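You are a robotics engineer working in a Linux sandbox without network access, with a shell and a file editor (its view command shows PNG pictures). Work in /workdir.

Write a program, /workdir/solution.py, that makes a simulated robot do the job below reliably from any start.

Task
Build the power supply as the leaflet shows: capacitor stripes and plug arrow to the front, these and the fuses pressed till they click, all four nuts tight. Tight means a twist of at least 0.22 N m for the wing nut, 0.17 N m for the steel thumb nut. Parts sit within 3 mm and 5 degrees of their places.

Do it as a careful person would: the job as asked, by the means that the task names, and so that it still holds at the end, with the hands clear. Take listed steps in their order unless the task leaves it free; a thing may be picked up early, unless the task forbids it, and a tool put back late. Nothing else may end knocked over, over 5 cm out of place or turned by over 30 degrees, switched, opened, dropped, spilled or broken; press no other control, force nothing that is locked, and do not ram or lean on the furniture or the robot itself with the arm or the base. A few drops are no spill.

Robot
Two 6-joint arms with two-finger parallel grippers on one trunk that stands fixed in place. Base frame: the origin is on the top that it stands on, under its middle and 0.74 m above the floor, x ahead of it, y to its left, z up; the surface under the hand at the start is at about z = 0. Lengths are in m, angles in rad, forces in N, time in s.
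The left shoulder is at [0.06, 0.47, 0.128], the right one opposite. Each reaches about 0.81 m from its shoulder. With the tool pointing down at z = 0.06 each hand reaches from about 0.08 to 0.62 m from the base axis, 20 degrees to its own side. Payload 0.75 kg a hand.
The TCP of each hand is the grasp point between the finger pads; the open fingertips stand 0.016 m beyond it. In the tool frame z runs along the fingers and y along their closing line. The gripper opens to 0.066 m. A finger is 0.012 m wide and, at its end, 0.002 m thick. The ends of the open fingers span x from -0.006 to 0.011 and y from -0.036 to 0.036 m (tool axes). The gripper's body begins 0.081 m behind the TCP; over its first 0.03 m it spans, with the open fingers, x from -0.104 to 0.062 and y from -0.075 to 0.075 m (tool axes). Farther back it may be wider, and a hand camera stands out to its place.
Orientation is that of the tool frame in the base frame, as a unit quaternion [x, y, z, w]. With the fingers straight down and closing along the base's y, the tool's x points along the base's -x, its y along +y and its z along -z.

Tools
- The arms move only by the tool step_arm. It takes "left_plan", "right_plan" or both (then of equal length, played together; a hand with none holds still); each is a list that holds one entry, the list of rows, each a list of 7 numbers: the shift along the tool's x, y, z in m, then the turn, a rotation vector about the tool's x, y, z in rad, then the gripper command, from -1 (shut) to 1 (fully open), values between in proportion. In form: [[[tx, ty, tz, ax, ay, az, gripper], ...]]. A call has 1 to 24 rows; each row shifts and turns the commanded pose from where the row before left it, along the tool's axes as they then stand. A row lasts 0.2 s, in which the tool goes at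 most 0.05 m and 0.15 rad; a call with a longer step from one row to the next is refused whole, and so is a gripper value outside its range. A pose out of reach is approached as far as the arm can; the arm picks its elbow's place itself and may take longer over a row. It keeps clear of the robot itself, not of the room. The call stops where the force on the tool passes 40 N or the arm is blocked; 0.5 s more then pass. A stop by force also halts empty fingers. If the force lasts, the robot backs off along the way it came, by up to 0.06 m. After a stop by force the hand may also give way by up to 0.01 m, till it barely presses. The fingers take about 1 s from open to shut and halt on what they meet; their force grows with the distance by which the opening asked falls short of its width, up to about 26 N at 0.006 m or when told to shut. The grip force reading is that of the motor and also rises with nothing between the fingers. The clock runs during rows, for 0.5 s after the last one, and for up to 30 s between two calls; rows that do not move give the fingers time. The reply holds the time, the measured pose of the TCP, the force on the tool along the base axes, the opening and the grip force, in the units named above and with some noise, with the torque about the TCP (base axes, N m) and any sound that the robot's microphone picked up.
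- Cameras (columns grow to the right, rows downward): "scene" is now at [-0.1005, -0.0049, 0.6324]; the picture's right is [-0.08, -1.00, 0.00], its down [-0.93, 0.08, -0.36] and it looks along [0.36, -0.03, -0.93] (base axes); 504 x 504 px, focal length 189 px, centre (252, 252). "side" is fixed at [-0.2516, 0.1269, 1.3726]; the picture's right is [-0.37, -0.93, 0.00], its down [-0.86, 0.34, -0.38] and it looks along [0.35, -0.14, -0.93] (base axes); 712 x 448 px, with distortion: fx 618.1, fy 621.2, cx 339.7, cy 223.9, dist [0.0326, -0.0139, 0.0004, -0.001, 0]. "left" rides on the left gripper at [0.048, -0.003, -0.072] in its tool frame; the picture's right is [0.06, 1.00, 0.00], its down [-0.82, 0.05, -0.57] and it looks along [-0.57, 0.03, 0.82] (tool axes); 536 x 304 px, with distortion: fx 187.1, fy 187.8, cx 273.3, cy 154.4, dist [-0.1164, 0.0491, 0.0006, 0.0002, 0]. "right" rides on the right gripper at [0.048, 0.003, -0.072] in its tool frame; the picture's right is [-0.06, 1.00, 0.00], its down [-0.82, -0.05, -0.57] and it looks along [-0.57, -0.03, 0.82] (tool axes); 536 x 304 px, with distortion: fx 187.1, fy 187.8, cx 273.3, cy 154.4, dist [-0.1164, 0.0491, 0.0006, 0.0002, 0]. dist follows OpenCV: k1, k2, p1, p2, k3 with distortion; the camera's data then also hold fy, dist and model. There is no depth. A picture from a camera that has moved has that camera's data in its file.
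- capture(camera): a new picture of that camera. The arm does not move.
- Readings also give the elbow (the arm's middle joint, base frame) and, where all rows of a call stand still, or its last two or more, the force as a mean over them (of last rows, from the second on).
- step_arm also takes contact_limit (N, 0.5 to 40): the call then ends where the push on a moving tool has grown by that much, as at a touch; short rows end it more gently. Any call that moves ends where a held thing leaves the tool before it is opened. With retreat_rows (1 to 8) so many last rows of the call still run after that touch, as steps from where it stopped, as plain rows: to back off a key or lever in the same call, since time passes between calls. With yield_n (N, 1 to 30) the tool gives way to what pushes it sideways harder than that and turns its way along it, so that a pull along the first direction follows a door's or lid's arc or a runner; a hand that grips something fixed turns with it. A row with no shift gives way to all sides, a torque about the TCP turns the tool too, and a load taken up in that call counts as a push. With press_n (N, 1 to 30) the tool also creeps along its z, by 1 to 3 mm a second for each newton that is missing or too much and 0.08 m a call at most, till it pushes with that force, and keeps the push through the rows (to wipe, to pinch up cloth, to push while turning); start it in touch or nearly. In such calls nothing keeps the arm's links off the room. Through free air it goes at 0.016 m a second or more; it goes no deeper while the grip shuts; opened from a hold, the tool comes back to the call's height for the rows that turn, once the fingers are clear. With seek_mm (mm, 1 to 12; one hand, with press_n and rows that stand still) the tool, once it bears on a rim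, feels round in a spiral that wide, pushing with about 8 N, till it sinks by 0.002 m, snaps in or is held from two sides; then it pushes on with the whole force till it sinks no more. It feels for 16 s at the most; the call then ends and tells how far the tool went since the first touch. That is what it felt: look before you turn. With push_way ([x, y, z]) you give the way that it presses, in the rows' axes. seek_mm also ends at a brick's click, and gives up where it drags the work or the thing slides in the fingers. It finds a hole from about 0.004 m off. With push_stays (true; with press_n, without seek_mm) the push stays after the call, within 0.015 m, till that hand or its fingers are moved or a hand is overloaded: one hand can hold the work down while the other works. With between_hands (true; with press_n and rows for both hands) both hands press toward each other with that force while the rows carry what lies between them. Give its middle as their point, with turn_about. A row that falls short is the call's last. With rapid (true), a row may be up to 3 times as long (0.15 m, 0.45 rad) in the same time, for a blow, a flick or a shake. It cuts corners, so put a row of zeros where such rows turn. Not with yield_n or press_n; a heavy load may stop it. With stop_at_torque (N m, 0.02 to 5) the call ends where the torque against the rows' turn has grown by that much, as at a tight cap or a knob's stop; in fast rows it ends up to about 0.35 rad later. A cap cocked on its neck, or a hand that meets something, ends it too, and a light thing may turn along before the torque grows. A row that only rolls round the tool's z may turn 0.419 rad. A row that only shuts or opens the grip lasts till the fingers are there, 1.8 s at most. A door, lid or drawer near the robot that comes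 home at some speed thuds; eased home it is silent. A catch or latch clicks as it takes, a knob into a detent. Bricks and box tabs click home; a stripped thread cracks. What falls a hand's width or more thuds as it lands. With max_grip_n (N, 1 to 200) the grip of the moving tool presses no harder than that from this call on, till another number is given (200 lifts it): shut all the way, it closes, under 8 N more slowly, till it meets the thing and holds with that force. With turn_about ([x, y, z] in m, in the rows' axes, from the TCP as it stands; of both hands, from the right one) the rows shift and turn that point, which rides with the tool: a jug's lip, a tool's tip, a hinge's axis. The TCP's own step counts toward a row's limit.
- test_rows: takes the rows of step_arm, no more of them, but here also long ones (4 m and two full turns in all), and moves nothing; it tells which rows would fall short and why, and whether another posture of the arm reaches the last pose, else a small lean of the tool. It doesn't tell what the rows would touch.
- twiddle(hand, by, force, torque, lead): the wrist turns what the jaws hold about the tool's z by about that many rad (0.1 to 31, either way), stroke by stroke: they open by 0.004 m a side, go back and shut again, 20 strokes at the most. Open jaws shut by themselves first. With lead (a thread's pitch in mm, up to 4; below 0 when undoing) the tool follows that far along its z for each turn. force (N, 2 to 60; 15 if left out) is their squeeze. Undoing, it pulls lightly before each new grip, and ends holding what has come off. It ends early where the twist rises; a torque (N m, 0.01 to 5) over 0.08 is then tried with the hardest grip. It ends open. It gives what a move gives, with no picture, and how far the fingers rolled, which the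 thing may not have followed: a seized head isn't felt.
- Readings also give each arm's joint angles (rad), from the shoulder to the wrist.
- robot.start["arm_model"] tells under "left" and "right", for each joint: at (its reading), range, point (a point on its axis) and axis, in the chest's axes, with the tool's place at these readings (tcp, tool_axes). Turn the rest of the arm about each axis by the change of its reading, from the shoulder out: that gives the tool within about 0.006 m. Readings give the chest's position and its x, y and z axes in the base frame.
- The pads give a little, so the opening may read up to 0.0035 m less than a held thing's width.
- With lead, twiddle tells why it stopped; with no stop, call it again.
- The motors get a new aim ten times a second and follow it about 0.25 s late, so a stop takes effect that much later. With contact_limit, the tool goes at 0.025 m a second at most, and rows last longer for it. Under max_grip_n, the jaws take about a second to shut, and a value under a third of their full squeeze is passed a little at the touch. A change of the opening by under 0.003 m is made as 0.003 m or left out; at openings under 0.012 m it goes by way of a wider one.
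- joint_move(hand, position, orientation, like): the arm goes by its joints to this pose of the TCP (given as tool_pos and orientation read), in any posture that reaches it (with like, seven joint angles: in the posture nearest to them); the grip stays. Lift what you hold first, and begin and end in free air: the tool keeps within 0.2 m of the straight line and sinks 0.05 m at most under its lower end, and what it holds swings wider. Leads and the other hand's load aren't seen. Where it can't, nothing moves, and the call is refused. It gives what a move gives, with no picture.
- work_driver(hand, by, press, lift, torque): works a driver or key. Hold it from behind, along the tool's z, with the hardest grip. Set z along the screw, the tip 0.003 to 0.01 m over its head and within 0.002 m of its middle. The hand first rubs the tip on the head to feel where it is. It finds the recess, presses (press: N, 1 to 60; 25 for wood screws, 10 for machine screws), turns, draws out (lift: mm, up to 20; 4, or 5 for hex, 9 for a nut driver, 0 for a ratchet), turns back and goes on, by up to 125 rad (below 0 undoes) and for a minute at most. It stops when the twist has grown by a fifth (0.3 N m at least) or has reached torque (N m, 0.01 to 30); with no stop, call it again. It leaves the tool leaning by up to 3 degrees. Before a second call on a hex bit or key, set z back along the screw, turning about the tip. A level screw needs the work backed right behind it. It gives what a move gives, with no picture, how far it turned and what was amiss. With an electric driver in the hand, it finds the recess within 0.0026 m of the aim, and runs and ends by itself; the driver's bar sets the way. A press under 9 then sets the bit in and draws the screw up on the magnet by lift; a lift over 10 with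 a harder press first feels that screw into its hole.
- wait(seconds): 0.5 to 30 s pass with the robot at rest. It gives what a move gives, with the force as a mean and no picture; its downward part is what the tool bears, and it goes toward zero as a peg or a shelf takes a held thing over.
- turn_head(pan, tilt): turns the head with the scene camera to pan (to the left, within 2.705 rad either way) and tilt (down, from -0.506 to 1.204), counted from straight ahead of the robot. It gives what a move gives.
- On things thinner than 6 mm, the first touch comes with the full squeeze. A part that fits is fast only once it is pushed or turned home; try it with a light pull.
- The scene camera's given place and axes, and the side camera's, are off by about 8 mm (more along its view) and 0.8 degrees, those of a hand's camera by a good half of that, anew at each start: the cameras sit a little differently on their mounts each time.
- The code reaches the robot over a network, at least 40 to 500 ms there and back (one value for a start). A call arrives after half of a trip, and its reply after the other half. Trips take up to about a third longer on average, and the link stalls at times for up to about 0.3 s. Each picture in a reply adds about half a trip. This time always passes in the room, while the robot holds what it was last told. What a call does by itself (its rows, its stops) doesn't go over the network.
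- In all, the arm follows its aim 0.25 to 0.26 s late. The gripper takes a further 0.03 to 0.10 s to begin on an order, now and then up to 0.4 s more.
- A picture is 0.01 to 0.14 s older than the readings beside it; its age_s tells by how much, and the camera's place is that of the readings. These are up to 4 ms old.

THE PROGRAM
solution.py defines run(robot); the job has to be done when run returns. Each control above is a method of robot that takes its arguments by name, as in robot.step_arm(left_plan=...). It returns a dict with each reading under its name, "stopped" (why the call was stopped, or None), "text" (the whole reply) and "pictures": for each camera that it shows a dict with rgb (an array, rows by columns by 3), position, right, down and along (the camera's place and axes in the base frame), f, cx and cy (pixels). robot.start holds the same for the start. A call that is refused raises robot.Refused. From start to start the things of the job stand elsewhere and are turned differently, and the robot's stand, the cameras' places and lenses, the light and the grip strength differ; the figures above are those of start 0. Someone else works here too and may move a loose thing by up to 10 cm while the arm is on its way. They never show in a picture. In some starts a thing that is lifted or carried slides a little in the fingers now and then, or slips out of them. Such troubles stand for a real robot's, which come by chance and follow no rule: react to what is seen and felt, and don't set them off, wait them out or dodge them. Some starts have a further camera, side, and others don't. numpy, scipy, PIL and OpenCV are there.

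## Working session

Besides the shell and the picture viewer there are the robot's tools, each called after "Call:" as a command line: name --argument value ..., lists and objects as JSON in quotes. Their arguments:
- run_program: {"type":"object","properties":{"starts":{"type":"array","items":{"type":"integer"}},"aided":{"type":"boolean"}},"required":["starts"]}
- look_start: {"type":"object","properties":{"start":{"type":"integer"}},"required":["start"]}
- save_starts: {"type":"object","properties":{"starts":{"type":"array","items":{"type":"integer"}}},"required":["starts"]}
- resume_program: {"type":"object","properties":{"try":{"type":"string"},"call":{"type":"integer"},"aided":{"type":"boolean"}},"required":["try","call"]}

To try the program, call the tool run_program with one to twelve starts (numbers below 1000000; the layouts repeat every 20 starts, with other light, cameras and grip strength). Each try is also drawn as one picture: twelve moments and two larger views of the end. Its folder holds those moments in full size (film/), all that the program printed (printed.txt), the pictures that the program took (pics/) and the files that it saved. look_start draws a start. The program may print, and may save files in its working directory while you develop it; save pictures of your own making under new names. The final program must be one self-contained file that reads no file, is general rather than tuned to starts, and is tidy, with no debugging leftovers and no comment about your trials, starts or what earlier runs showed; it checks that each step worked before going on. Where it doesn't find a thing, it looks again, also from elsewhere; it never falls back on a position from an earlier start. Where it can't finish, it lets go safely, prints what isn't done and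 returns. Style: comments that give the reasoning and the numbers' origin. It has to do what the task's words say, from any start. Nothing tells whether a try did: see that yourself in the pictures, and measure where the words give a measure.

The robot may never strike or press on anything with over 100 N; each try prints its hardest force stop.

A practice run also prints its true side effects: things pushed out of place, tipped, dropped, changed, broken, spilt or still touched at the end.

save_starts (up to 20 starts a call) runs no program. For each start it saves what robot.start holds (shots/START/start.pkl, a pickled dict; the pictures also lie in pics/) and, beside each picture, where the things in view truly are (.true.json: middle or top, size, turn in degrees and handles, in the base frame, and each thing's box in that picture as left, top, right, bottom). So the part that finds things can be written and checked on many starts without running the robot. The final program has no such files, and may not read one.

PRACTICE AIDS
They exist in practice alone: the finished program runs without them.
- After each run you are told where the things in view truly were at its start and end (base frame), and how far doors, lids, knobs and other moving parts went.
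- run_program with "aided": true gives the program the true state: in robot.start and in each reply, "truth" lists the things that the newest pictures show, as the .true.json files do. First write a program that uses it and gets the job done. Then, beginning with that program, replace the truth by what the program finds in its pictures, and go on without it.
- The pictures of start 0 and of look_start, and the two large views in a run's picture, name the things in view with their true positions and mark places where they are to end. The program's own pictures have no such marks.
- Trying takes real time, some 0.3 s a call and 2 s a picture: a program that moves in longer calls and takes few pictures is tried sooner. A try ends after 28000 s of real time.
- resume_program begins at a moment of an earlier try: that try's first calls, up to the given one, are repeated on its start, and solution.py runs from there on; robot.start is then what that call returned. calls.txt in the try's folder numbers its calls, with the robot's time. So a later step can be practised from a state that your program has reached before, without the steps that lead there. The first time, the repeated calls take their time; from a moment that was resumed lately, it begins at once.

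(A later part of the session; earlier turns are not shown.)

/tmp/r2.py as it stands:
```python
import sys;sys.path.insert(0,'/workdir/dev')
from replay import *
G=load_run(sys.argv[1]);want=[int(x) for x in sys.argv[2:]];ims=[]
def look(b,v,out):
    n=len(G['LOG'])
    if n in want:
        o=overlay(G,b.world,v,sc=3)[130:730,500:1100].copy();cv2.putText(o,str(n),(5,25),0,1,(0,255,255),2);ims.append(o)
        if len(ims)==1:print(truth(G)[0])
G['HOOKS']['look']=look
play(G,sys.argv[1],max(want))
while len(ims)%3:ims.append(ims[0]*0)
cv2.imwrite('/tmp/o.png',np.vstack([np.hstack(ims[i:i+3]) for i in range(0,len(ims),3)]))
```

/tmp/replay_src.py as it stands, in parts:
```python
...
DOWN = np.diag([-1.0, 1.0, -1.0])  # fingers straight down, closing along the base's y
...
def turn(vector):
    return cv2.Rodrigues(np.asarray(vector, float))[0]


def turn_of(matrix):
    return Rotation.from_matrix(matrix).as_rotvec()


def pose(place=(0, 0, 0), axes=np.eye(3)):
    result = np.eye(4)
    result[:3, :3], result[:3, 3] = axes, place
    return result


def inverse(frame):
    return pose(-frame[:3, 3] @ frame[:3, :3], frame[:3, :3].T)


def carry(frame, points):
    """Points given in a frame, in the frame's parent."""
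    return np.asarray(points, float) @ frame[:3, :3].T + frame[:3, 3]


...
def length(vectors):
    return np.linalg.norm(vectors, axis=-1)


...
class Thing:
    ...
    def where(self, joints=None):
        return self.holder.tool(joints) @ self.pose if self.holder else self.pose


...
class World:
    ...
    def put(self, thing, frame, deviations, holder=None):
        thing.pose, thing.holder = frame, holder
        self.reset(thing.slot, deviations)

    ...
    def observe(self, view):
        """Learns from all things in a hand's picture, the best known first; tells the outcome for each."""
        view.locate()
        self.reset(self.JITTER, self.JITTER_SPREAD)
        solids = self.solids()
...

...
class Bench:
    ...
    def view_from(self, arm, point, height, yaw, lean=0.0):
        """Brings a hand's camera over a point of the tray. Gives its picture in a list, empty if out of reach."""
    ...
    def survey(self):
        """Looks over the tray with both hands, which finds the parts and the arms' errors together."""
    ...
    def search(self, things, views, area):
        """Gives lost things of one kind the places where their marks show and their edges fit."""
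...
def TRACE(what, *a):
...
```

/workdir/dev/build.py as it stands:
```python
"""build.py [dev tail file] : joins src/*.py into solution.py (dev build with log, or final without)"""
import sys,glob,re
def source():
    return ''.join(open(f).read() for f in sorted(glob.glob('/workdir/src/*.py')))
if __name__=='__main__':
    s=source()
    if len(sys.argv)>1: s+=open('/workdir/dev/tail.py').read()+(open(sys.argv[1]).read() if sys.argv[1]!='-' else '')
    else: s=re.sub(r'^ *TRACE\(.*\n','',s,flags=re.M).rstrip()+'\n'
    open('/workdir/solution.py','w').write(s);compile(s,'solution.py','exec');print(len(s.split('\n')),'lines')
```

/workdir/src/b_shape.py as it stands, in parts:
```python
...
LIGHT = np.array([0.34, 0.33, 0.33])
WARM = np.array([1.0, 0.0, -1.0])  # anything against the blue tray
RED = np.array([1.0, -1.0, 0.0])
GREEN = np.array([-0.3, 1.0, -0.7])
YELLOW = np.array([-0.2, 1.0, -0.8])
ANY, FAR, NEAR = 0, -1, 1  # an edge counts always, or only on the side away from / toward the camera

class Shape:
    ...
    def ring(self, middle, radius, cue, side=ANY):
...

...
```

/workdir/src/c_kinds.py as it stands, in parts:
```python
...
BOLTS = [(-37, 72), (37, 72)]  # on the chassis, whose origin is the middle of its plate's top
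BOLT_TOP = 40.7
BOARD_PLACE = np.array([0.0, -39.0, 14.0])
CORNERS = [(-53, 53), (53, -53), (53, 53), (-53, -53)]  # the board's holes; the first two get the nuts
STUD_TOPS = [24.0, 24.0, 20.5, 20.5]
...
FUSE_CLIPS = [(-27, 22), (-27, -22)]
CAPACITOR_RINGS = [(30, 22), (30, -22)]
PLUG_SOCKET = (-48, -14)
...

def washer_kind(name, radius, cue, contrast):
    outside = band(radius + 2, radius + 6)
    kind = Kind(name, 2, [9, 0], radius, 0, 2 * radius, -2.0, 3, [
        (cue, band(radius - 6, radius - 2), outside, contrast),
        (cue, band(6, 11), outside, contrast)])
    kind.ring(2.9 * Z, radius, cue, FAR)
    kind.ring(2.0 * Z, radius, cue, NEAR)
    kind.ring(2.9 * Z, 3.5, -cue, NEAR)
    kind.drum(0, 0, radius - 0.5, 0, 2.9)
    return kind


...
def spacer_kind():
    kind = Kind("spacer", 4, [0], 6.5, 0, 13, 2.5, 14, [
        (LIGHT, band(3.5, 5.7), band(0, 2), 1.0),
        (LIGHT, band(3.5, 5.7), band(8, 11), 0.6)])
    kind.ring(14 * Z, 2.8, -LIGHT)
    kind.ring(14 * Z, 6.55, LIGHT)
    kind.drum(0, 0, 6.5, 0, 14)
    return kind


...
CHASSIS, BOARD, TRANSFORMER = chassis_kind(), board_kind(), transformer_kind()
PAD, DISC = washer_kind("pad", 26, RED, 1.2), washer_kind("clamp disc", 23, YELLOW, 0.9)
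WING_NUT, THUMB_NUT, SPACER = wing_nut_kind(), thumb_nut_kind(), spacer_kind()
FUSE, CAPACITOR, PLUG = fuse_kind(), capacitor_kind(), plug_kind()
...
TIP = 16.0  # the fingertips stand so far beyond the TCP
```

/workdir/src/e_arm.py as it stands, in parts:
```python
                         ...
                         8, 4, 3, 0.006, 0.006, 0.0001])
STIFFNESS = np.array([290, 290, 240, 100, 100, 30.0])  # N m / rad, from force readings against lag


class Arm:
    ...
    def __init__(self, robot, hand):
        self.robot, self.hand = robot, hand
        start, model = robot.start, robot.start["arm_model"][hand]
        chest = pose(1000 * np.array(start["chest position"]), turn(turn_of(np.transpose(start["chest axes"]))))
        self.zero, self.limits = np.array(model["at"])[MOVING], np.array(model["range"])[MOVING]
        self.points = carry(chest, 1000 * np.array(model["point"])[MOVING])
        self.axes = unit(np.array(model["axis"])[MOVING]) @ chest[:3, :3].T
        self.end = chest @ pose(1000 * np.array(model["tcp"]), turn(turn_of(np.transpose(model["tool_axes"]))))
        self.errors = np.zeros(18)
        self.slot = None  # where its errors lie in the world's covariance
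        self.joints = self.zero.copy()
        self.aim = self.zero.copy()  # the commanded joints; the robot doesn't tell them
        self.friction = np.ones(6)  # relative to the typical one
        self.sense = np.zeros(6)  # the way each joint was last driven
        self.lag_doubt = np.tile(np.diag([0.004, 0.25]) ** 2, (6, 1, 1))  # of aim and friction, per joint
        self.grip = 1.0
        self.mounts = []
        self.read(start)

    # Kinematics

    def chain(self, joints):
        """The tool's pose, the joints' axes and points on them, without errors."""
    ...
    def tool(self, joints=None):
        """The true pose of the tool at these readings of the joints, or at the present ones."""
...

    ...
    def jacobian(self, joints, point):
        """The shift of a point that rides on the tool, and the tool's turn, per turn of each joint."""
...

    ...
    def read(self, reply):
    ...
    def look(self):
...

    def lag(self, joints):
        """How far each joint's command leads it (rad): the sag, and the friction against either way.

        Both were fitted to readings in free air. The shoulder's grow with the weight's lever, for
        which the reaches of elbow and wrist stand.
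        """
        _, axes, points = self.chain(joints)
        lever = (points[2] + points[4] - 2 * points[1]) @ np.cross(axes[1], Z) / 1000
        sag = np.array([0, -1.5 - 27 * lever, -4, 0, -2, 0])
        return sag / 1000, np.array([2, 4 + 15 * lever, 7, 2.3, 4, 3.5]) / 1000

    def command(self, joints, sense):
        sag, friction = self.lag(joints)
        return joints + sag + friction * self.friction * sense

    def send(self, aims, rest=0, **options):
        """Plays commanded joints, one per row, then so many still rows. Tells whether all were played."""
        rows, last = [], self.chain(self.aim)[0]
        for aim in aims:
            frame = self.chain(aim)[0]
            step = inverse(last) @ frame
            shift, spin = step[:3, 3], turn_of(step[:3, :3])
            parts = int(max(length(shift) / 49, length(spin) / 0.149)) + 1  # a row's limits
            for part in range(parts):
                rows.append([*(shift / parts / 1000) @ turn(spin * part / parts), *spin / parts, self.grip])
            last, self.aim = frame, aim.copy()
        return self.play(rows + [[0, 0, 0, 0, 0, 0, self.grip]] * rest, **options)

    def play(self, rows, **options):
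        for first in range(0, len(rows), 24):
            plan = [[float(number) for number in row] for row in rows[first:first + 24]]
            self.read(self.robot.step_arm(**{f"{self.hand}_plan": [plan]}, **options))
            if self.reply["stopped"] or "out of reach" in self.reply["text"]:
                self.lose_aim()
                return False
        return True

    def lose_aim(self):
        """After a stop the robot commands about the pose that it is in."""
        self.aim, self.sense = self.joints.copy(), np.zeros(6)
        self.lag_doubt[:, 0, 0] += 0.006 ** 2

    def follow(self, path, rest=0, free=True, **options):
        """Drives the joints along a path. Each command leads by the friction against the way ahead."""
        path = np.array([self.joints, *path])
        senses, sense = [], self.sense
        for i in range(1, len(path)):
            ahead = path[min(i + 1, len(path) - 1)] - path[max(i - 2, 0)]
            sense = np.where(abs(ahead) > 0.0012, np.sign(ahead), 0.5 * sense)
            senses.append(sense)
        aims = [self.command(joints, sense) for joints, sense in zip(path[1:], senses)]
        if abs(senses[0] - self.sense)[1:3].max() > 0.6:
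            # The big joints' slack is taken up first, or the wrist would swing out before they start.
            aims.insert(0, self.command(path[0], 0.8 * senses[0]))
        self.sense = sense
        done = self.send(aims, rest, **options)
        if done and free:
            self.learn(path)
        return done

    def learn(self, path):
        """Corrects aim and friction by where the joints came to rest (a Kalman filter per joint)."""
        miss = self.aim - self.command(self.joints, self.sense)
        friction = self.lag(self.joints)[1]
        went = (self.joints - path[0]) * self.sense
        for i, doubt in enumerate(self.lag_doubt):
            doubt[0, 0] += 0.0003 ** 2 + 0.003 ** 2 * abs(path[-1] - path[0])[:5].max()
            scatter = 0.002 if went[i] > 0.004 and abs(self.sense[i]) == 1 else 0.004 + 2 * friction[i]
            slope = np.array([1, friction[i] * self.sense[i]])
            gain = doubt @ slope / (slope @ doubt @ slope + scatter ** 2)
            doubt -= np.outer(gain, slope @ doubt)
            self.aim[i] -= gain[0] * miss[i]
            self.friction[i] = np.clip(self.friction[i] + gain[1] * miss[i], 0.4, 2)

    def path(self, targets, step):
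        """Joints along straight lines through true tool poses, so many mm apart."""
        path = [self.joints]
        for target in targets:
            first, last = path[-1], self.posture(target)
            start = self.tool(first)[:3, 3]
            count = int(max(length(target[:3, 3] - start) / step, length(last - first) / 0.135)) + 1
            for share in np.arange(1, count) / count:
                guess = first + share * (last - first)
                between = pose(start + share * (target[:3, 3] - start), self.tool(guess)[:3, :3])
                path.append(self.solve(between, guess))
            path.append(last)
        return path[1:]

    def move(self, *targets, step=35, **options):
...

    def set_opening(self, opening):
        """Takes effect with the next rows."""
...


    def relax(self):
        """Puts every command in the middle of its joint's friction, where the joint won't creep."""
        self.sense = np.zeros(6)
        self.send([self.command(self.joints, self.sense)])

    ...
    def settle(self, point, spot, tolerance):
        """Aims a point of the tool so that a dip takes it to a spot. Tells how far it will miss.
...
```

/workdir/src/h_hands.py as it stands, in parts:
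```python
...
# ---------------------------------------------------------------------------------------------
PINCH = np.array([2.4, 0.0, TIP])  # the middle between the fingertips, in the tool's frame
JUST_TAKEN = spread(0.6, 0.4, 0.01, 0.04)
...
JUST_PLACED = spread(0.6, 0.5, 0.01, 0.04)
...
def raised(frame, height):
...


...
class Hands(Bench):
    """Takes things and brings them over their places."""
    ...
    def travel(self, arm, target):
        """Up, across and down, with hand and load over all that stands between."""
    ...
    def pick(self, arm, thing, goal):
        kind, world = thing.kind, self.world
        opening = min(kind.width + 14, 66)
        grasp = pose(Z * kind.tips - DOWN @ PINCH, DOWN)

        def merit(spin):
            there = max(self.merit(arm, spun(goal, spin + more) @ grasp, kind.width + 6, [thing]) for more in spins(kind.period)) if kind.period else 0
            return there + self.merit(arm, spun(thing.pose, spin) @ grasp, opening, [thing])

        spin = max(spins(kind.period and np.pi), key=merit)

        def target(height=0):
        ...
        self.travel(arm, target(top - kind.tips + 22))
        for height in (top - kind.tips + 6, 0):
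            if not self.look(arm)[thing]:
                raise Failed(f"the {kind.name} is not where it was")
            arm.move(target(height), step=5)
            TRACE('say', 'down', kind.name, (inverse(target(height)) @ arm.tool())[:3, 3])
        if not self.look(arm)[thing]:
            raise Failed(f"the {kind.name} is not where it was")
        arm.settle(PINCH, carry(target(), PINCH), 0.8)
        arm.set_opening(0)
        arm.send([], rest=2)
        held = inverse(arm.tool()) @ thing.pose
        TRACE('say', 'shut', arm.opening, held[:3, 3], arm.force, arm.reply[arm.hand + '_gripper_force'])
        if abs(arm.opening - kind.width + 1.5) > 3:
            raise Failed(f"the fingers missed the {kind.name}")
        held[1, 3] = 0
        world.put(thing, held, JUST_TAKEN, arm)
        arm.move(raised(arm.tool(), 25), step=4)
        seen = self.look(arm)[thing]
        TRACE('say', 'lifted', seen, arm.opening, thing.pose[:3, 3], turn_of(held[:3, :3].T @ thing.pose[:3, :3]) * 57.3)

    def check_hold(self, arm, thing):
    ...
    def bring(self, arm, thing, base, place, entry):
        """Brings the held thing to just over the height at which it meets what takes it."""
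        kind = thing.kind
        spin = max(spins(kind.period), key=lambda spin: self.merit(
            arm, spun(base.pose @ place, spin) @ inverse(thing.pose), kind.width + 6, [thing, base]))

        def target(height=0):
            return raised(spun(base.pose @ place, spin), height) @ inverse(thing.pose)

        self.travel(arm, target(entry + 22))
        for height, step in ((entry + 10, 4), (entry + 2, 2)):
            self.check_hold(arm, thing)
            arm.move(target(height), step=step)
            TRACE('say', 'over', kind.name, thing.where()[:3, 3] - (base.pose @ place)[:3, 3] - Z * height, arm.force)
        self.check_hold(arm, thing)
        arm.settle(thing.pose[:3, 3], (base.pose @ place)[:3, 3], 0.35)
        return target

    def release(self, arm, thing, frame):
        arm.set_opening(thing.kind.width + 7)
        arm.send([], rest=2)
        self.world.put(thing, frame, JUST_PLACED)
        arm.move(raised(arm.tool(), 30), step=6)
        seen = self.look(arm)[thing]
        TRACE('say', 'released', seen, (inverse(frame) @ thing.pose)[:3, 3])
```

```bash
cd /workdir && python3 - <<'E'
s=open('src/e_arm.py').read()
s=s[:s.index("\n    def relax(")]
a=s.index("    def lag(");b=s.index("    def play(")
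s=s[:a]+'''    def lag(self, joints):
        """How far each joint's command leads it (rad): for the sag, and for the friction against either way.

        Both were fitted to readings in free air. The shoulder's grow with the weight's lever, for
        which the reaches of elbow and wrist stand.
        """
        frame, axes, points = self.chain(joints)
        lever = (points[2] + points[4] - 2 * points[1]) @ np.cross(axes[1], Z) / 1000
        sag = np.array([0, 3.3 - 28.6 * lever, -4, 0, 0, 0])
        sag -= self.push * np.cross(axes, frame[:3, 3] - points)[:, 2] / STIFFNESS
        return sag / 1000, np.array([2.5, 5.2 + 13.7 * lever, 6.3, 1.8, 3.9, 2.6]) / 1000

    def command(self, joints, sense):
        sag, friction = self.lag(joints)
        return joints + sag + friction * self.friction * sense

    def send(self, aims, rest=0, **options):
        """Plays commanded joints, one per row, then so many still rows. Tells whether all were played."""
        rows, last = [], self.chain(self.aim)[0]
        for aim in aims:
            frame = self.chain(aim)[0]
            step = inverse(last) @ frame
            shift, spin = step[:3, 3], turn_of(step[:3, :3])
            parts = int(max(length(shift) / 49, length(spin) / 0.149)) + 1  # a row's limits
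            for part in range(parts):
                rows.append([*(shift / parts / 1000) @ turn(spin * part / parts), *spin / parts, self.grip])
            last, self.aim = frame, aim.copy()
        return self.play(rows + [[0, 0, 0, 0, 0, 0, self.grip]] * rest, **options)

'''+s[b:]
a=s.index("    def lose_aim(");b=s.index("    def follow(")
s=s[:a]+'''    def lose_aim(self):
        """After a stop the robot commands about the pose that it is in."""
        self.sense = np.zeros(6)
        self.aim = self.command(self.joints, self.sense)
        slope = self.jacobian(self.joints, np.zeros(3)) * (0.002, 0.01, 0.006, 0.003, 0.005, 0.005)
        self.lag_doubt[:6, :6] += slope @ slope.T

'''+s[b:]
a=s.index("    def learn(");b=s.index("    def path(")
s=s[:a]+'''    def learn(self, path):
        """Corrects aim and friction by where the joints came to rest (a Kalman filter).

        Rows are steps from the last commanded pose, so an error in that pose stays one rigid shift and turn.
        """
        twist = self.jacobian(self.joints, np.zeros(3))
        drift = twist * (0.0002 + 0.001 * min(abs(path[-1] - path[0])[:5].max(), 1))
        self.lag_doubt[:6, :6] += drift @ drift.T
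        friction = self.lag(self.joints)[1]
        slid = ((self.joints - path[0]) * self.sense > 0.004) & (abs(self.sense) == 1)
        miss = self.aim - self.command(self.joints, self.sense)
        slope = np.hstack([np.linalg.inv(twist), np.diag(friction * self.sense)])
        expected = slope @ self.lag_doubt @ slope.T + np.diag((SCATTER + ~slid * friction) ** 2)
        gain = self.lag_doubt @ slope.T @ np.linalg.inv(expected)
        self.lag_doubt -= gain @ expected @ gain.T
        self.aim -= slope[:, :6] @ gain[:6] @ miss
        self.friction = np.clip(self.friction + gain[6:] @ miss, 0.4, 2)

'''+s[b:]
s=s.replace('''        self.aim = self.zero.copy()  # the commanded joints; the robot doesn't tell them
''','''        self.aim = None  # the commanded joints; the robot doesn't tell them
''').replace('''        self.lag_doubt = np.tile(np.diag([0.004, 0.25]) ** 2, (6, 1, 1))  # of aim and friction, per joint
''','''        self.lag_doubt = np.diag(np.repeat([0, 0.25 ** 2], 6))  # covariance of commanded pose and friction
        self.push = 0.0  # N, with which the tool is to bear down; below 0 for a load
''').replace('''        self.read(start)
''','''        self.read(start)
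        self.lose_aim()
''').replace('''from force readings against lag
''','''from force readings against lag
SCATTER = np.array([1.3, 1.9, 2.6, 1.9, 3.4, 2.0]) / 1000  # rad, of where each joint stops after like moves
''')
open('src/e_arm.py','w').write(s)

s=open('src/b_shape.py').read()
s=s.replace("YELLOW = np.array([-0.2, 1.0, -0.8])","YELLOW = np.array([-0.2, 1.0, -0.8])\nBRASS = np.array([-0.55, 1.0, -0.45])  # against blue, grey and copper alike")
open('src/b_shape.py','w').write(s)
s=open('src/c_kinds.py').read()
s=s.replace("def washer_kind(name, radius, cue, contrast):","def washer_kind(name, radius, cue, contrast, edge_cue):")
s=s.replace('''radius, cue, FAR)
    kind.ring(2.0 * Z, radius, cue, NEAR)
    kind.ring(2.9 * Z, 3.5, -cue, NEAR)''','''radius, edge_cue, FAR)
    kind.ring(2.0 * Z, radius, edge_cue, NEAR)
    kind.ring(2.9 * Z, 3.5, -edge_cue, NEAR)''').replace('26, RED, 1.2)','26, RED, 1.2, RED)').replace('23, YELLOW, 0.9)','23, YELLOW, 0.9, BRASS)')
s=s.replace("2 * radius, -2.0, 3","2 * radius, -1.2, 3")
s=s.replace("    kind.ring(14 * Z, 6.55, LIGHT)\n","    kind.ring(14 * Z, 6.55, WARM, FAR)\n    kind.ring(0.2 * Z, 6.55, WARM, NEAR)\n")
open('src/c_kinds.py','w').write(s)

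s=open('src/h_hands.py').read()
s=s.replace("PINCH = np.array([2.4, 0.0, TIP])","PINCH = np.array([1.0, 0.0, TIP])")
s=s.replace("        arm.settle(PINCH, carry(target(), PINCH), 0.8)\n","").replace("        arm.settle(thing.pose[:3, 3], (base.pose @ place)[:3, 3], 0.35)\n","")
s=s.replace("grasp = pose(Z * kind.tips - DOWN @ PINCH, DOWN)","grasp = pose((0 if 'nut' in kind.name else 1.5, 0, kind.tips + TIP), DOWN)")
s=s.replace("((entry + 10, 4), (entry + 2, 2))","((entry + 12, 4), (entry + 4, 2))")
s=s.replace("        arm.move(raised(arm.tool(), 25), step=4)\n","        arm.push = -3.0 if kind is TRANSFORMER else 0\n        arm.move(raised(arm.tool(), 25), step=4)\n")
s=s.replace("        self.world.put(thing, frame, JUST_PLACED)\n","        self.world.put(thing, frame, JUST_PLACED)\n        arm.push = 0\n")
s=s.replace("    def release(",'''    def lower(self, arm, thing, target, end):
        """Down to so many mm over the seat, in steps so short that an edge in the way meets only some N."""
        def height():
            return arm.tool()[2, 3] - target()[2, 3]

        misses = 0
        while height() > end + 1.0:
            goal = max(height() - 5, end - 1)
            arm.move(target(goal), step=1.7, free=False)
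            TRACE('say', 'lower', goal, thing.where()[:3, 3] - (target(goal) @ thing.pose)[:3, 3], arm.force)
            if height() > goal + 2:
                misses += 1
                if misses > 5:
                    return False
                arm.move(target(height() + 4), step=2, free=False)
                self.check_hold(arm, thing)
        return True

    def release(''')
open('src/h_hands.py','w').write(s)
E
cat > /tmp/x2.py <<'E'
def experiment(robot):
    b=Hands(robot)
    b.survey()
    left,right=b.arms;C=b.chassis
    def of(k):return [t for t in b.world.things if t.kind is k and t.pose is not None]
    def start(arm,t,base,place,entry):
        TRACE('say','=====',t.kind.name)
        for i in range(3):
            try:
                b.pick(arm,t,base.pose@place);break
            except Failed as e:
                TRACE('say','FAILED',e);p=t.pose[:3,3];t.pose=None;arm.set_opening(66);arm.move(raised(arm.tool(),50))
                views=[v for d in(-50,0,50) for v in b.view_from(arm,p+X*d,130,0)]
                b.search([t],views,p[:2]+np.array([[1,1],[1,-1],[-1,-1],[-1,1]])*110)
                for v in views:b.world.observe(v)
        return b.bring(arm,t,base,place,entry)
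    def off(arm,t,target):return t.where()[:3,3]-(target()@t.pose)[:3,3]
    def thread(arm,t,place,top,gap):
        target=start(arm,t,C,place,top-place[2,3])
        b.lower(arm,t,target,gap)
        b.release(arm,t,target()@t.pose)
    def nut(arm,t,place,top,own):
        entry=top-place[2,3];target=start(arm,t,C,place,entry)
        for h in (entry,entry-3,entry-5):
            arm.move(target(h),step=1.5,free=False);TRACE('say','nut',h,off(arm,t,target),arm.force,arm.torque)
        b.look(arm)
        if own:
            def roll(a,**k):
                arm.aim=arm.aim+np.eye(6)[5]*a*np.sign(arm.chain(arm.joints)[1][5]@-Z);n=int(abs(a)/.27)+1
                return arm.play([[0,0,0,0,0,a/n,arm.grip]]*n,**k)
            done=False
            for i in range(22):
                for a in ([.5,.5] if i==0 else [np.pi/2]*2):
                    ok=roll(a,stop_at_torque=0.3);TRACE('say','roll',i,off(arm,t,target),arm.force,arm.torque,arm.opening)
                    if not ok:done=True;break
                if done:break
                arm.set_opening(t.kind.width+10);arm.send([],rest=1);b.look(arm);roll(-np.pi);arm.set_opening(0);arm.send([],rest=1)
                arm.move(target(off(arm,t,target)[2]-1.5),free=False)
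        else:
            for i in range(5):
                arm.read(robot.twiddle(hand=arm.hand,by=20,torque=0.3,lead=1.0 if t.kind is WING_NUT else 0.8));arm.lose_aim()
                TRACE('say','twiddled',off(arm,t,target),arm.force,arm.torque,arm.opening,arm.joints[5],arm.reply['stopped']);arm.look()
                if arm.reply['stopped']:break
        b.release(arm,t,target()@t.pose)
    def press(arm,t,place,entry,top):
        target=start(arm,t,B,place,entry)
        for h in np.arange(entry,-1,-3):
            arm.move(target(h),step=1.5,free=False);TRACE('say','in',h,off(arm,t,target),arm.force)
            if off(arm,t,target)[2]>h+2:break
        for F in (5,10,15,20):
            arm.push=F;arm.move(target(off(arm,t,target)[2]-1),free=False,rest=2);TRACE('say','push',F,off(arm,t,target),arm.force);arm.look()
        arm.push=0;arm.move(target(off(arm,t,target)[2]),free=False)
        b.release(arm,t,target()@t.pose);arm.set_opening(0);arm.send([],rest=1)
        T=pose((B.pose@place)[:3,3]+Z*(top+TIP),arm.tool()[:3,:3])
        arm.move(raised(T,10));arm.move(raised(T,0),step=1.5,free=False)
        for F in (0,10,18,26):
            arm.push=F;arm.move(raised(T,arm.tool()[2,3]-T[2,3]-1),free=False,rest=2);TRACE('say','tips',F,arm.tool()[:3,3]-T[:3,3],arm.force)
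        arm.push=0;arm.move(raised(T,20),step=5);arm.set_opening(66);arm.send([],rest=1);TRACE('say','end',b.look(arm)[t],(inverse(B.pose@place)@t.pose)[:3,3])
    B=of(BOARD)[0];S=[(x,y-39) for x,y in CORNERS]
    if PART==0:
        for kind,z,gap in ((PAD,0,2),(TRANSFORMER,3,0),(DISC,30,3)):
            for t,xy in zip(of(kind),BOLTS):thread(left,t,pose((*xy,z)),BOLT_TOP,gap)
        for t,xy,own in zip(of(WING_NUT),BOLTS,(1,0)):nut(left,t,pose((*xy,34)),BOLT_TOP,own)
        b.travel(left,b.parking[left])
    else:
        left.move(b.parking[left])
        for t,xy,top in zip(of(SPACER),S,STUD_TOPS):thread(right,t,pose((*xy,0)),top,0)
        thread(right,B,pose(BOARD_PLACE),24,0)
        for t,xy,own in zip(of(THUMB_NUT),S,(0,1)):nut(right,t,pose((*xy,15.8)),24,own)
        for t,xy in zip(of(FUSE),FUSE_CLIPS):press(right,t,pose((*xy,6),turn(Z*np.pi/2)),7,3)
        for t,xy in zip(of(CAPACITOR),CAPACITOR_RINGS):press(right,t,pose((*xy,1.8)),5,40)
        press(right,of(PLUG)[0],pose((*PLUG_SOCKET,1.8)),7,22)
        b.travel(right,b.parking[right])
PART=1
E
python3 dev/build.py /tmp/x2.py
```

```text
1267 lines
```

Call:
run_program --starts '[2,3]' --aided true

```text
start 2: the program ran to its end; ended at 229 s after 165 calls; force stops 0; side effects: none; picture: runs/012_start2/film.png
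truly, at the start (base frame, m): red rubber pad middle [0.327, 0.235, 0.016], turned -90.0 degrees; ring transformer middle [0.203, 0.24, 0.019], turned -90.0 degrees; clamp disc middle [0.32, 0.323, 0.016], turned -90.0 degrees; red rubber pad middle [0.327, 0.153, 0.016], turned -90.0 degrees; ring transformer middle [0.203, 0.153, 0.019], turned -90.0 degrees; clamp disc middle [0.21, 0.323, 0.016], turned -90.0 degrees; white spacer middle [0.28, -0.175, 0.012], turned -90.0 degrees; white spacer middle [0.235, -0.175, 0.012], turned -90.0 degrees; white spacer middle [0.28, -0.223, 0.012], turned -90.0 degrees; white spacer middle [0.235, -0.223, 0.012], turned -90.0 degrees; regulator board middle [0.307, -0.33, 0.031], turned -90.0 degrees; wing nut middle [0.268, 0.277, 0.014], turned -78.0 degrees; wing nut middle [0.268, 0.195, 0.014], turned -103.0 degrees; steel thumb nut middle [0.185, -0.173, 0.012], turned -90.0 degrees; steel thumb nut middle [0.185, -0.227, 0.012], turned -90.0 degrees; blue capacitor middle [0.337, -0.173, 0.025], turned -55.0 degrees
truly, at the end (base frame, m): red rubber pad middle [0.327, 0.235, 0.016], turned -90.0 degrees; ring transformer middle [0.203, 0.24, 0.019], turned -90.0 degrees; clamp disc middle [0.32, 0.323, 0.016], turned -90.0 degrees; red rubber pad middle [0.327, 0.153, 0.016], turned -90.0 degrees; ring transformer middle [0.203, 0.153, 0.019], turned -90.0 degrees; clamp disc middle [0.21, 0.323, 0.016], turned -90.0 degrees; white spacer middle [0.319, -0.001, 0.021], turned -90.0 degrees; white spacer middle [0.213, -0.107, 0.021], turned -90.0 degrees; white spacer middle [0.319, -0.107, 0.021], turned -90.0 degrees; white spacer middle [0.213, 0.0, 0.021], turned -90.0 degrees; regulator board middle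 [0.306, -0.33, 0.031], turned -90.0 degrees; wing nut middle [0.268, 0.277, 0.014], turned -78.0 degrees; wing nut middle [0.268, 0.195, 0.014], turned -103.0 degrees; steel thumb nut middle [0.185, -0.173, 0.012], turned -90.0 degrees; steel thumb nut middle [0.185, -0.227, 0.012], turned -90.0 degrees; blue capacitor middle [0.337, -0.173, 0.025], turned -55.0 degrees
,entry)
           ~~~~~~~^^^^^^^^^^^^^^^^^^^^^^^^
  File "solution.py", line 1125, in bring
    self.check_hold(arm, thing)
    ~~~~~~~~~~~~~~~^^^^^^^^^^^^
  File "solution.py", line 1112, in check_hold
    raise Failed(f"the {thing.kind.name} slipped out")
<run_path>.Failed: the board slipped out

end 165 228.5 39

start 3: the program ran to its end; ended at 537 s after 238 calls; force stops 0; side effects: none; picture: runs/012_start3/film.png
truly, at the start (base frame, m): red rubber pad middle [0.327, 0.235, 0.016], turned -90.0 degrees; ring transformer middle [0.203, 0.24, 0.019], turned -90.0 degrees; clamp disc middle [0.32, 0.323, 0.016], turned -90.0 degrees; red rubber pad middle [0.327, 0.153, 0.016], turned -90.0 degrees; ring transformer middle [0.203, 0.153, 0.019], turned -90.0 degrees; clamp disc middle [0.21, 0.323, 0.016], turned -90.0 degrees; white spacer middle [0.28, -0.175, 0.012], turned -90.0 degrees; white spacer middle [0.235, -0.175, 0.012], turned -90.0 degrees; white spacer middle [0.28, -0.223, 0.012], turned -90.0 degrees; white spacer middle [0.235, -0.223, 0.012], turned -90.0 degrees; regulator board middle [0.307, -0.33, 0.031], turned -90.0 degrees; wing nut middle [0.268, 0.277, 0.014], turned -78.0 degrees; wing nut middle [0.268, 0.195, 0.014], turned -103.0 degrees; steel thumb nut middle [0.185, -0.173, 0.012], turned -90.0 degrees; steel thumb nut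 middle [0.185, -0.227, 0.012], turned -90.0 degrees; blue capacitor middle [0.337, -0.173, 0.025], turned -55.0 degrees
truly, at the end (base frame, m): red rubber pad middle [0.327, 0.235, 0.016], turned -90.0 degrees; ring transformer middle [0.203, 0.24, 0.019], turned -90.0 degrees; clamp disc middle [0.32, 0.323, 0.016], turned -90.0 degrees; red rubber pad middle [0.327, 0.153, 0.016], turned -90.0 degrees; ring transformer middle [0.203, 0.153, 0.019], turned -90.0 degrees; clamp disc middle [0.21, 0.323, 0.016], turned -90.0 degrees; white spacer middle [0.213, -0.002, 0.021], turned -89.0 degrees; white spacer middle [0.319, -0.108, 0.021], turned -90.0 degrees; white spacer middle [0.359, -0.007, 0.011], turned -92.0 degrees; white spacer middle [0.213, -0.108, 0.021], turned -90.0 degrees; regulator board middle [0.266, -0.056, 0.044], turned -90.0 degrees; wing nut middle [0.268, 0.277, 0.014], turned -78.0 degrees; wing nut middle [0.268, 0.195, 0.014], turned -103.0 degrees; steel thumb nut middle [0.319, -0.108, 0.041], turned -28.0 degrees; steel thumb nut middle [0.213, -0.002, 0.039], turned 41.0 degrees; blue capacitor middle [0.337, -0.173, 0.025], turned -55.0 degrees
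^^^^^^^^^^^^^^
  File "solution.py", line 626, in path
    first, last = path[-1], self.posture(target)
                            ~~~~~~~~~~~~^^^^^^^^
  File "solution.py", line 508, in posture
    raise Failed(f"out of the {self.hand} arm's reach")
<run_path>.Failed: out of the right arm's reach

end 238 537.1 43
```

```bash
cd /workdir && tail -22 runs/012_start2/said.txt | grep '^\[' | tr -s ' '; grep -A14 '== board' runs/012_start2/said.txt | grep '^\['| tr -s ' '; echo; grep '^\[' runs/012_start3/said.txt | grep -v ' down \| over ' | tr -s ' '
```

```text
[162 224s] lifted False 47.9 [ 1.5 0. 27.45] [0. 0. 0.]
[163 225s] >> stopped in row 1 (right hand): the held thing left the tool; the commanded pose is now the measured one
[165 228s] hold (False, 'slid') 0.0 [ 1.5 0. 27.45] [0. 0. 0.]
[152 213s] ===== board
[156 219s] down board [0.03 0.51 0.35]
[158 221s] down board [-0.38 0.49 0.2 ]
[160 222s] shut 47.3 [ 1.5 -0.4 27.45] [0.65 0.71 2.93] 29.9
[162 224s] lifted False 47.9 [ 1.5 0. 27.45] [0. 0. 0.]
[163 225s] >> stopped in row 1 (right hand): the held thing left the tool; the commanded pose is now the measured one
[165 228s] hold (False, 'slid') 0.0 [ 1.5 0. 27.45] [0. 0. 0.]

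[42 109s] ===== spacer
[49 118s] shut 11.9 [ 0.88 -0.71 18.95] [-0.17 -0.07 2.96] 32.6
[51 120s] lifted True 11.9 [ 0.88 0.26 19.04] [-0.19 -0.44 -0. ]
[54 125s] hold True 11.9 [ 0.76 0.21 19.05] [-0.13 -0.3 0. ]
[56 127s] hold True 11.9 [ 0.63 0.18 19.09] [-0.04 -0.11 -0. ]
[58 129s] hold True 11.9 [ 0.59 0.14 19.09] [ 0.04 -0.25 -0. ]
[59 131s] lower 22.6 [0.59 0.03 0.47] [ 0.6 -0.3 1.6]
[60 133s] lower 18.08 [0.8 0.16 0.44] [0.2 1. 1. ]
[61 134s] lower 13.52 [0.61 0.12 0.67] [-0.5 0.2 2.5]
[62 136s] lower 9.19 [0.4 0.39 0.41] [0.1 0.1 1.1]
[63 137s] lower 4.6 [ 0.07 -0.18 -0.08] [-0.6 -0.4 1.7]
[64 138s] lower -0.48 [0.2 0.64 0.69] [-0.6 0.7 1.2]
[67 142s] released False [0. 0. 0.]
[67 142s] ===== spacer
[75 154s] shut 11.9 [ 0.64 0.35 17.87] [-0.45 -0.68 1.2 ] 33.4
[77 157s] lifted True 11.9 [ 0.54 0.15 17.9 ] [ 0.09 -0.43 0. ]
[80 161s] hold True 11.9 [ 0.58 0.07 17.81] [ 0.07 -0.1 -0. ]
[82 163s] hold True 11.9 [ 0.63 0.11 17.74] [ 0.06 -0.16 -0. ]
[84 165s] hold True 11.9 [ 0.67 0.13 17.69] [ 0.14 -0.11 -0. ]
[85 167s] lower 23.17 [0.21 0.5 0.7 ] [0.2 0.3 1.6]
[86 169s] lower 18.87 [0.09 0.09 0.76] [0.6 0.2 2.5]
[87 170s] lower 14.64 [-0.19 -0.66 0.47] [0.2 0.1 2.4]
[88 171s] lower 10.11 [ 0.13 0.14 -0.24] [0.2 0.6 1. ]
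[89 173s] lower 4.87 [ 0.22 0.52 -0.43] [0.6 0.1 0.8]
[90 174s] lower -0.56 [0.21 0.6 0.23] [ 0.6 -0.6 4.1]
[93 179s] released False [0. 0. 0.]
[93 179s] ===== spacer
[101 190s] shut 11.9 [ 0.66 0.18 17.01] [-0.76 -0.32 1.92] 33.8
[103 192s] lifted True 11.9 [ 0.62 0.22 17.02] [-0.02 -0.4 -0. ]
[106 197s] hold True 11.9 [ 0.7 0.29 16.94] [-0.06 -0.14 -0. ]
[108 199s] hold (True, 'slid') 11.9 [ 2.01 -0.02 15.53] [-0.56 1.93 0. ]
[110 202s] hold (False, 'slid') 11.9 [ 2.02 -0.02 15.54] [-0. -0.01 -0. ]
[111 204s] lower 19.91 [ 1.03 -1.52 2.06] [-0.6 -0.4 4. ]
[113 206s] hold True 11.9 [ 2.81 -0.15 14.26] [-1.4 0.09 -0. ]
[114 208s] lower 20.76 [-0.93 0.13 1.57] [3.5 6.9 1.3]
[115 210s] lower 17.32 [-1.33 0.02 4.3 ] [-2.1 -1.7 10.2]
[117 211s] hold True 11.9 [ 3.21 -0.12 13.67] [ 0.25 0.05 -0. ]
[118 214s] lower 21.07 [-0.24 0.62 2.8 ] [-3.4 -4.1 3.8]
[120 215s] hold True 11.9 [ 3.5 -0.11 13.3 ] [ 0.01 0.22 -0. ]
[121 217s] lower 25.05 [ 0.31 -0.48 -0.14] [1.1 1.3 1.2]
[122 219s] lower 19.92 [ 0.1 -0.97 4.21] [-1. -1.4 7.4]
[124 220s] hold True 11.9 [ 3.77 -0.13 12.99] [-0.08 0.27 -0. ]
[125 223s] lower 24.05 [ 0.39 -0.58 0.37] [ 0.5 0.9 10.2]
[126 224s] lower 19.42 [ 0.54 -0.41 4.98] [-1.7 -2.8 10.7]
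[128 226s] hold True 11.9 [ 4. -0.1 12.69] [ 0.08 0.27 -0. ]
[129 228s] lower 24.37 [-0.15 -0.71 0.44] [-0.3 -0.2 3.7]
[130 229s] lower 19.79 [0.33 0.1 4.96] [-0.4 0.2 14.2]
[133 234s] released False [0. 0. 0.]
[133 234s] ===== spacer
[140 244s] shut 11.9 [ 1.61 -0.14 17.82] [0.04 0.08 4.51] 33.3
[142 246s] lifted True 11.9 [ 1.42 0.19 17.83] [-0.12 -0.45 0. ]
[145 250s] hold True 11.9 [ 1.28 0.13 17.87] [ 0.02 -0.34 -0. ]
[147 253s] hold True 11.9 [ 1.23 0.09 17.87] [-0.07 -0.18 0. ]
[149 255s] hold True 11.9 [ 1.25 0.09 17.84] [ 0.04 -0.09 0. ]
[150 257s] lower 19.49 [-0.2 0.3 0.17] [-0.7 0.9 1.4]
[151 258s] lower 14.66 [-0.22 -0.14 -0.47] [-0.6 0.1 1.6]
[152 260s] lower 9.18 [ 0.64 0.09 -0.38] [-0.2 0.3 1.9]
[153 261s] lower 3.81 [0.54 0.37 0.03] [ 0.5 -0.4 2.2]
[154 262s] lower -1 [0.63 0.45 0.65] [0. 0.5 6.8]
[157 266s] released False [0. 0. 0.]
[157 266s] ===== board
[165 278s] shut 47.2 [ 1.42 0.43 28.24] [ 0.43 -0.05 6.24] 32.5
[167 281s] lifted True 47.2 [ 1.26 0.12 28.34] [ 0.1 -0.18 0.26]
[170 286s] hold True 47.2 [ 1.28 0.18 28.2 ] [ 0.05 -0.03 0.03]
[172 288s] hold True 47.2 [ 1.31 0.19 28.17] [-0.05 0.08 0.01]
[174 290s] hold True 47.2 [ 1.29 0.19 28.21] [ 0.08 -0.03 -0. ]
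[175 292s] lower 8.33 [-0.39 0.14 -1.03] [-0.2 -0.2 0.8]
[176 294s] lower 2.3 [-0.27 0.28 -0.96] [-0.7 0.1 0.5]
[177 295s] lower -1 [0.33 0.85 1.02] [1.1 2.9 7.5]
[180 299s] released True [0.03 0.52 0.28]
[180 299s] ===== thumb nut
[188 310s] shut 22.8 [ 0.38 0.91 18.71] [-0.18 -0.58 2.54] 33.1
[190 313s] lifted True 22.8 [ 0.03 0.1 18.71] [ 0.21 0.2 -0. ]
[193 318s] hold True 22.8 [ 0. 0.07 18.75] [-0.16 0.06 -0. ]
[195 320s] hold True 22.8 [-0. 0.07 18.78] [ 0. 0.03 -0. ]
[197 322s] hold True 22.8 [-0.02 0.12 18.82] [0.11 0.08 0. ]
[198 324s] nut 8.2 [ 1.44 -0.15 8.47] [0.3 0.9 1.2] [-0.14 0.07 -0.02]
[199 325s] nut 5.2 [ 0.53 -0.62 4.23] [-1.6 -6.1 0.6] [-0.04 0.03 0. ]
[200 326s] nut 3.2 [ 0.53 -0.62 4.23] [-0.5 -1.7 0.8] [-0.2 0.12 -0.03]
[202 393s] >> fingers rolled: 15.778 | strokes: 6
[202 393s] twiddled [ 7.67 -4.55 -0.21] [2.48 3.65 0.31] [ 0.07 -0.07 -0.06] 55.8 2.54 None
[204 487s] >> fingers rolled: 5.376 | strokes: 5 | stopped: the grip shut on nothing
[204 487s] twiddled [-9.4 18.73 4.93] [-0.4 -1.2 -0.04] [0.06 0.03 0. ] 0.0 -0.74 the grip shut on nothing
[208 491s] released False [0. 0. 0.]
[208 491s] ===== thumb nut
[215 503s] shut 22.8 [-0.07 0.2 18.03] [0.66 0.37 3.33] 33.0
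[217 506s] lifted True 22.8 [-0.46 0.03 18.04] [-0.01 0.11 -0. ]
[220 511s] hold True 22.8 [-0.49 0.1 18.12] [0.12 0.17 0. ]
[222 512s] hold True 22.8 [-0.56 0.11 18.16] [-0.03 -0.05 -0. ]
[224 514s] hold True 22.8 [-0.56 0.07 18.22] [0.04 0.12 0. ]
[225 516s] nut 8.2 [ 0.14 -1.22 8.57] [-0.2 0.7 1. ] [-0.1 0.09 -0.03]
[226 518s] nut 5.2 [-0.05 -0.89 4.26] [0.7 0.2 0.6] [0.02 0.07 0.01]
[227 519s] nut 3.2 [-0.05 -0.84 4.25] [-0.4 -2.4 9.1] [-0.17 0.11 0.03]
[229 521s] roll 0 [ 0.15 -0.94 4.13] [ 0.3 -1.1 11.7] [-0.24 0.21 0.05] 22.8
[230 522s] roll 0 [ 0. -0.96 4.03] [-1.3 -2.4 2.4] [-0.28 0.26 0.02] 22.8
[236 534s] roll 1 [ 0.11 -2.08 0.84] [-1.5 -1.8 -0.1] [-0.1 0.05 0.06] 22.8
[237 536s] >> right hand out of reach, approached as far as the arm can: row 3 (row 3: joint 6 at its end (1 is at the shoulder); short by 0.001 m and 0.244 rad)
[237 536s] roll 1 [-0.18 -1.84 0.85] [-0.9 -1.1 -1.3] [-0.15 -0.13 0.02] 22.8
```

```bash
cd /workdir && export OMP_NUM_THREADS=1 OPENBLAS_NUM_THREADS=1 && sed -i 's/        if len(ims)==1:print(truth(G)\[0\])/        print(n,[(t["name"],t["centre"],t["tilt"]) for t in truth(G) if np.linalg.norm(np.array(t["centre"])*1e3-v.arm.tool()[:3,3])<45])/; s/sc=3)\[130:730,500:1100\]/sc=2)[60:500,310:750]/' /tmp/r2.py && (python3 /tmp/r2.py 012_start2 159 162 165; cp /tmp/o.png /tmp/o2.png) && python3 /tmp/r2.py 012_start3 106 108 110 120 133 201 && python3 -c "
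import cv2,numpy as np
cv2.imwrite('/tmp/o.png',np.vstack([cv2.imread('/tmp/o2.png'),cv2.imread('/tmp/o.png')]))"
```

```text
159 [('regulator board', [0.307, -0.33, 0.031], 0)]
162 [('regulator board', [0.306, -0.33, 0.031], 0)]
165 []
^^
  File "/workdir/runs/012_start2/solution.py", line 1125, in bring
    self.check_hold(arm, thing)
    ~~~~~~~~~~~~~~~^^^^^^^^^^^^
  File "/workdir/runs/012_start2/solution.py", line 1112, in check_hold
    raise Failed(f"the {thing.kind.name} slipped out")
solution.Failed: the board slipped out

end 165 228.5 33
106 [('white spacer', [0.319, -0.001, 0.064], 1)]
108 [('white spacer', [0.319, -0.002, 0.054], 1)]
110 [('white spacer', [0.321, -0.002, 0.045], 1)]
120 [('white spacer', [0.321, 0.0, 0.048], 2)]
133 []
201 [('white spacer', [0.213, -0.001, 0.021], 0), ('steel thumb nut', [0.213, -0.001, 0.042], 0)]
replay ends at 201 twiddle
```

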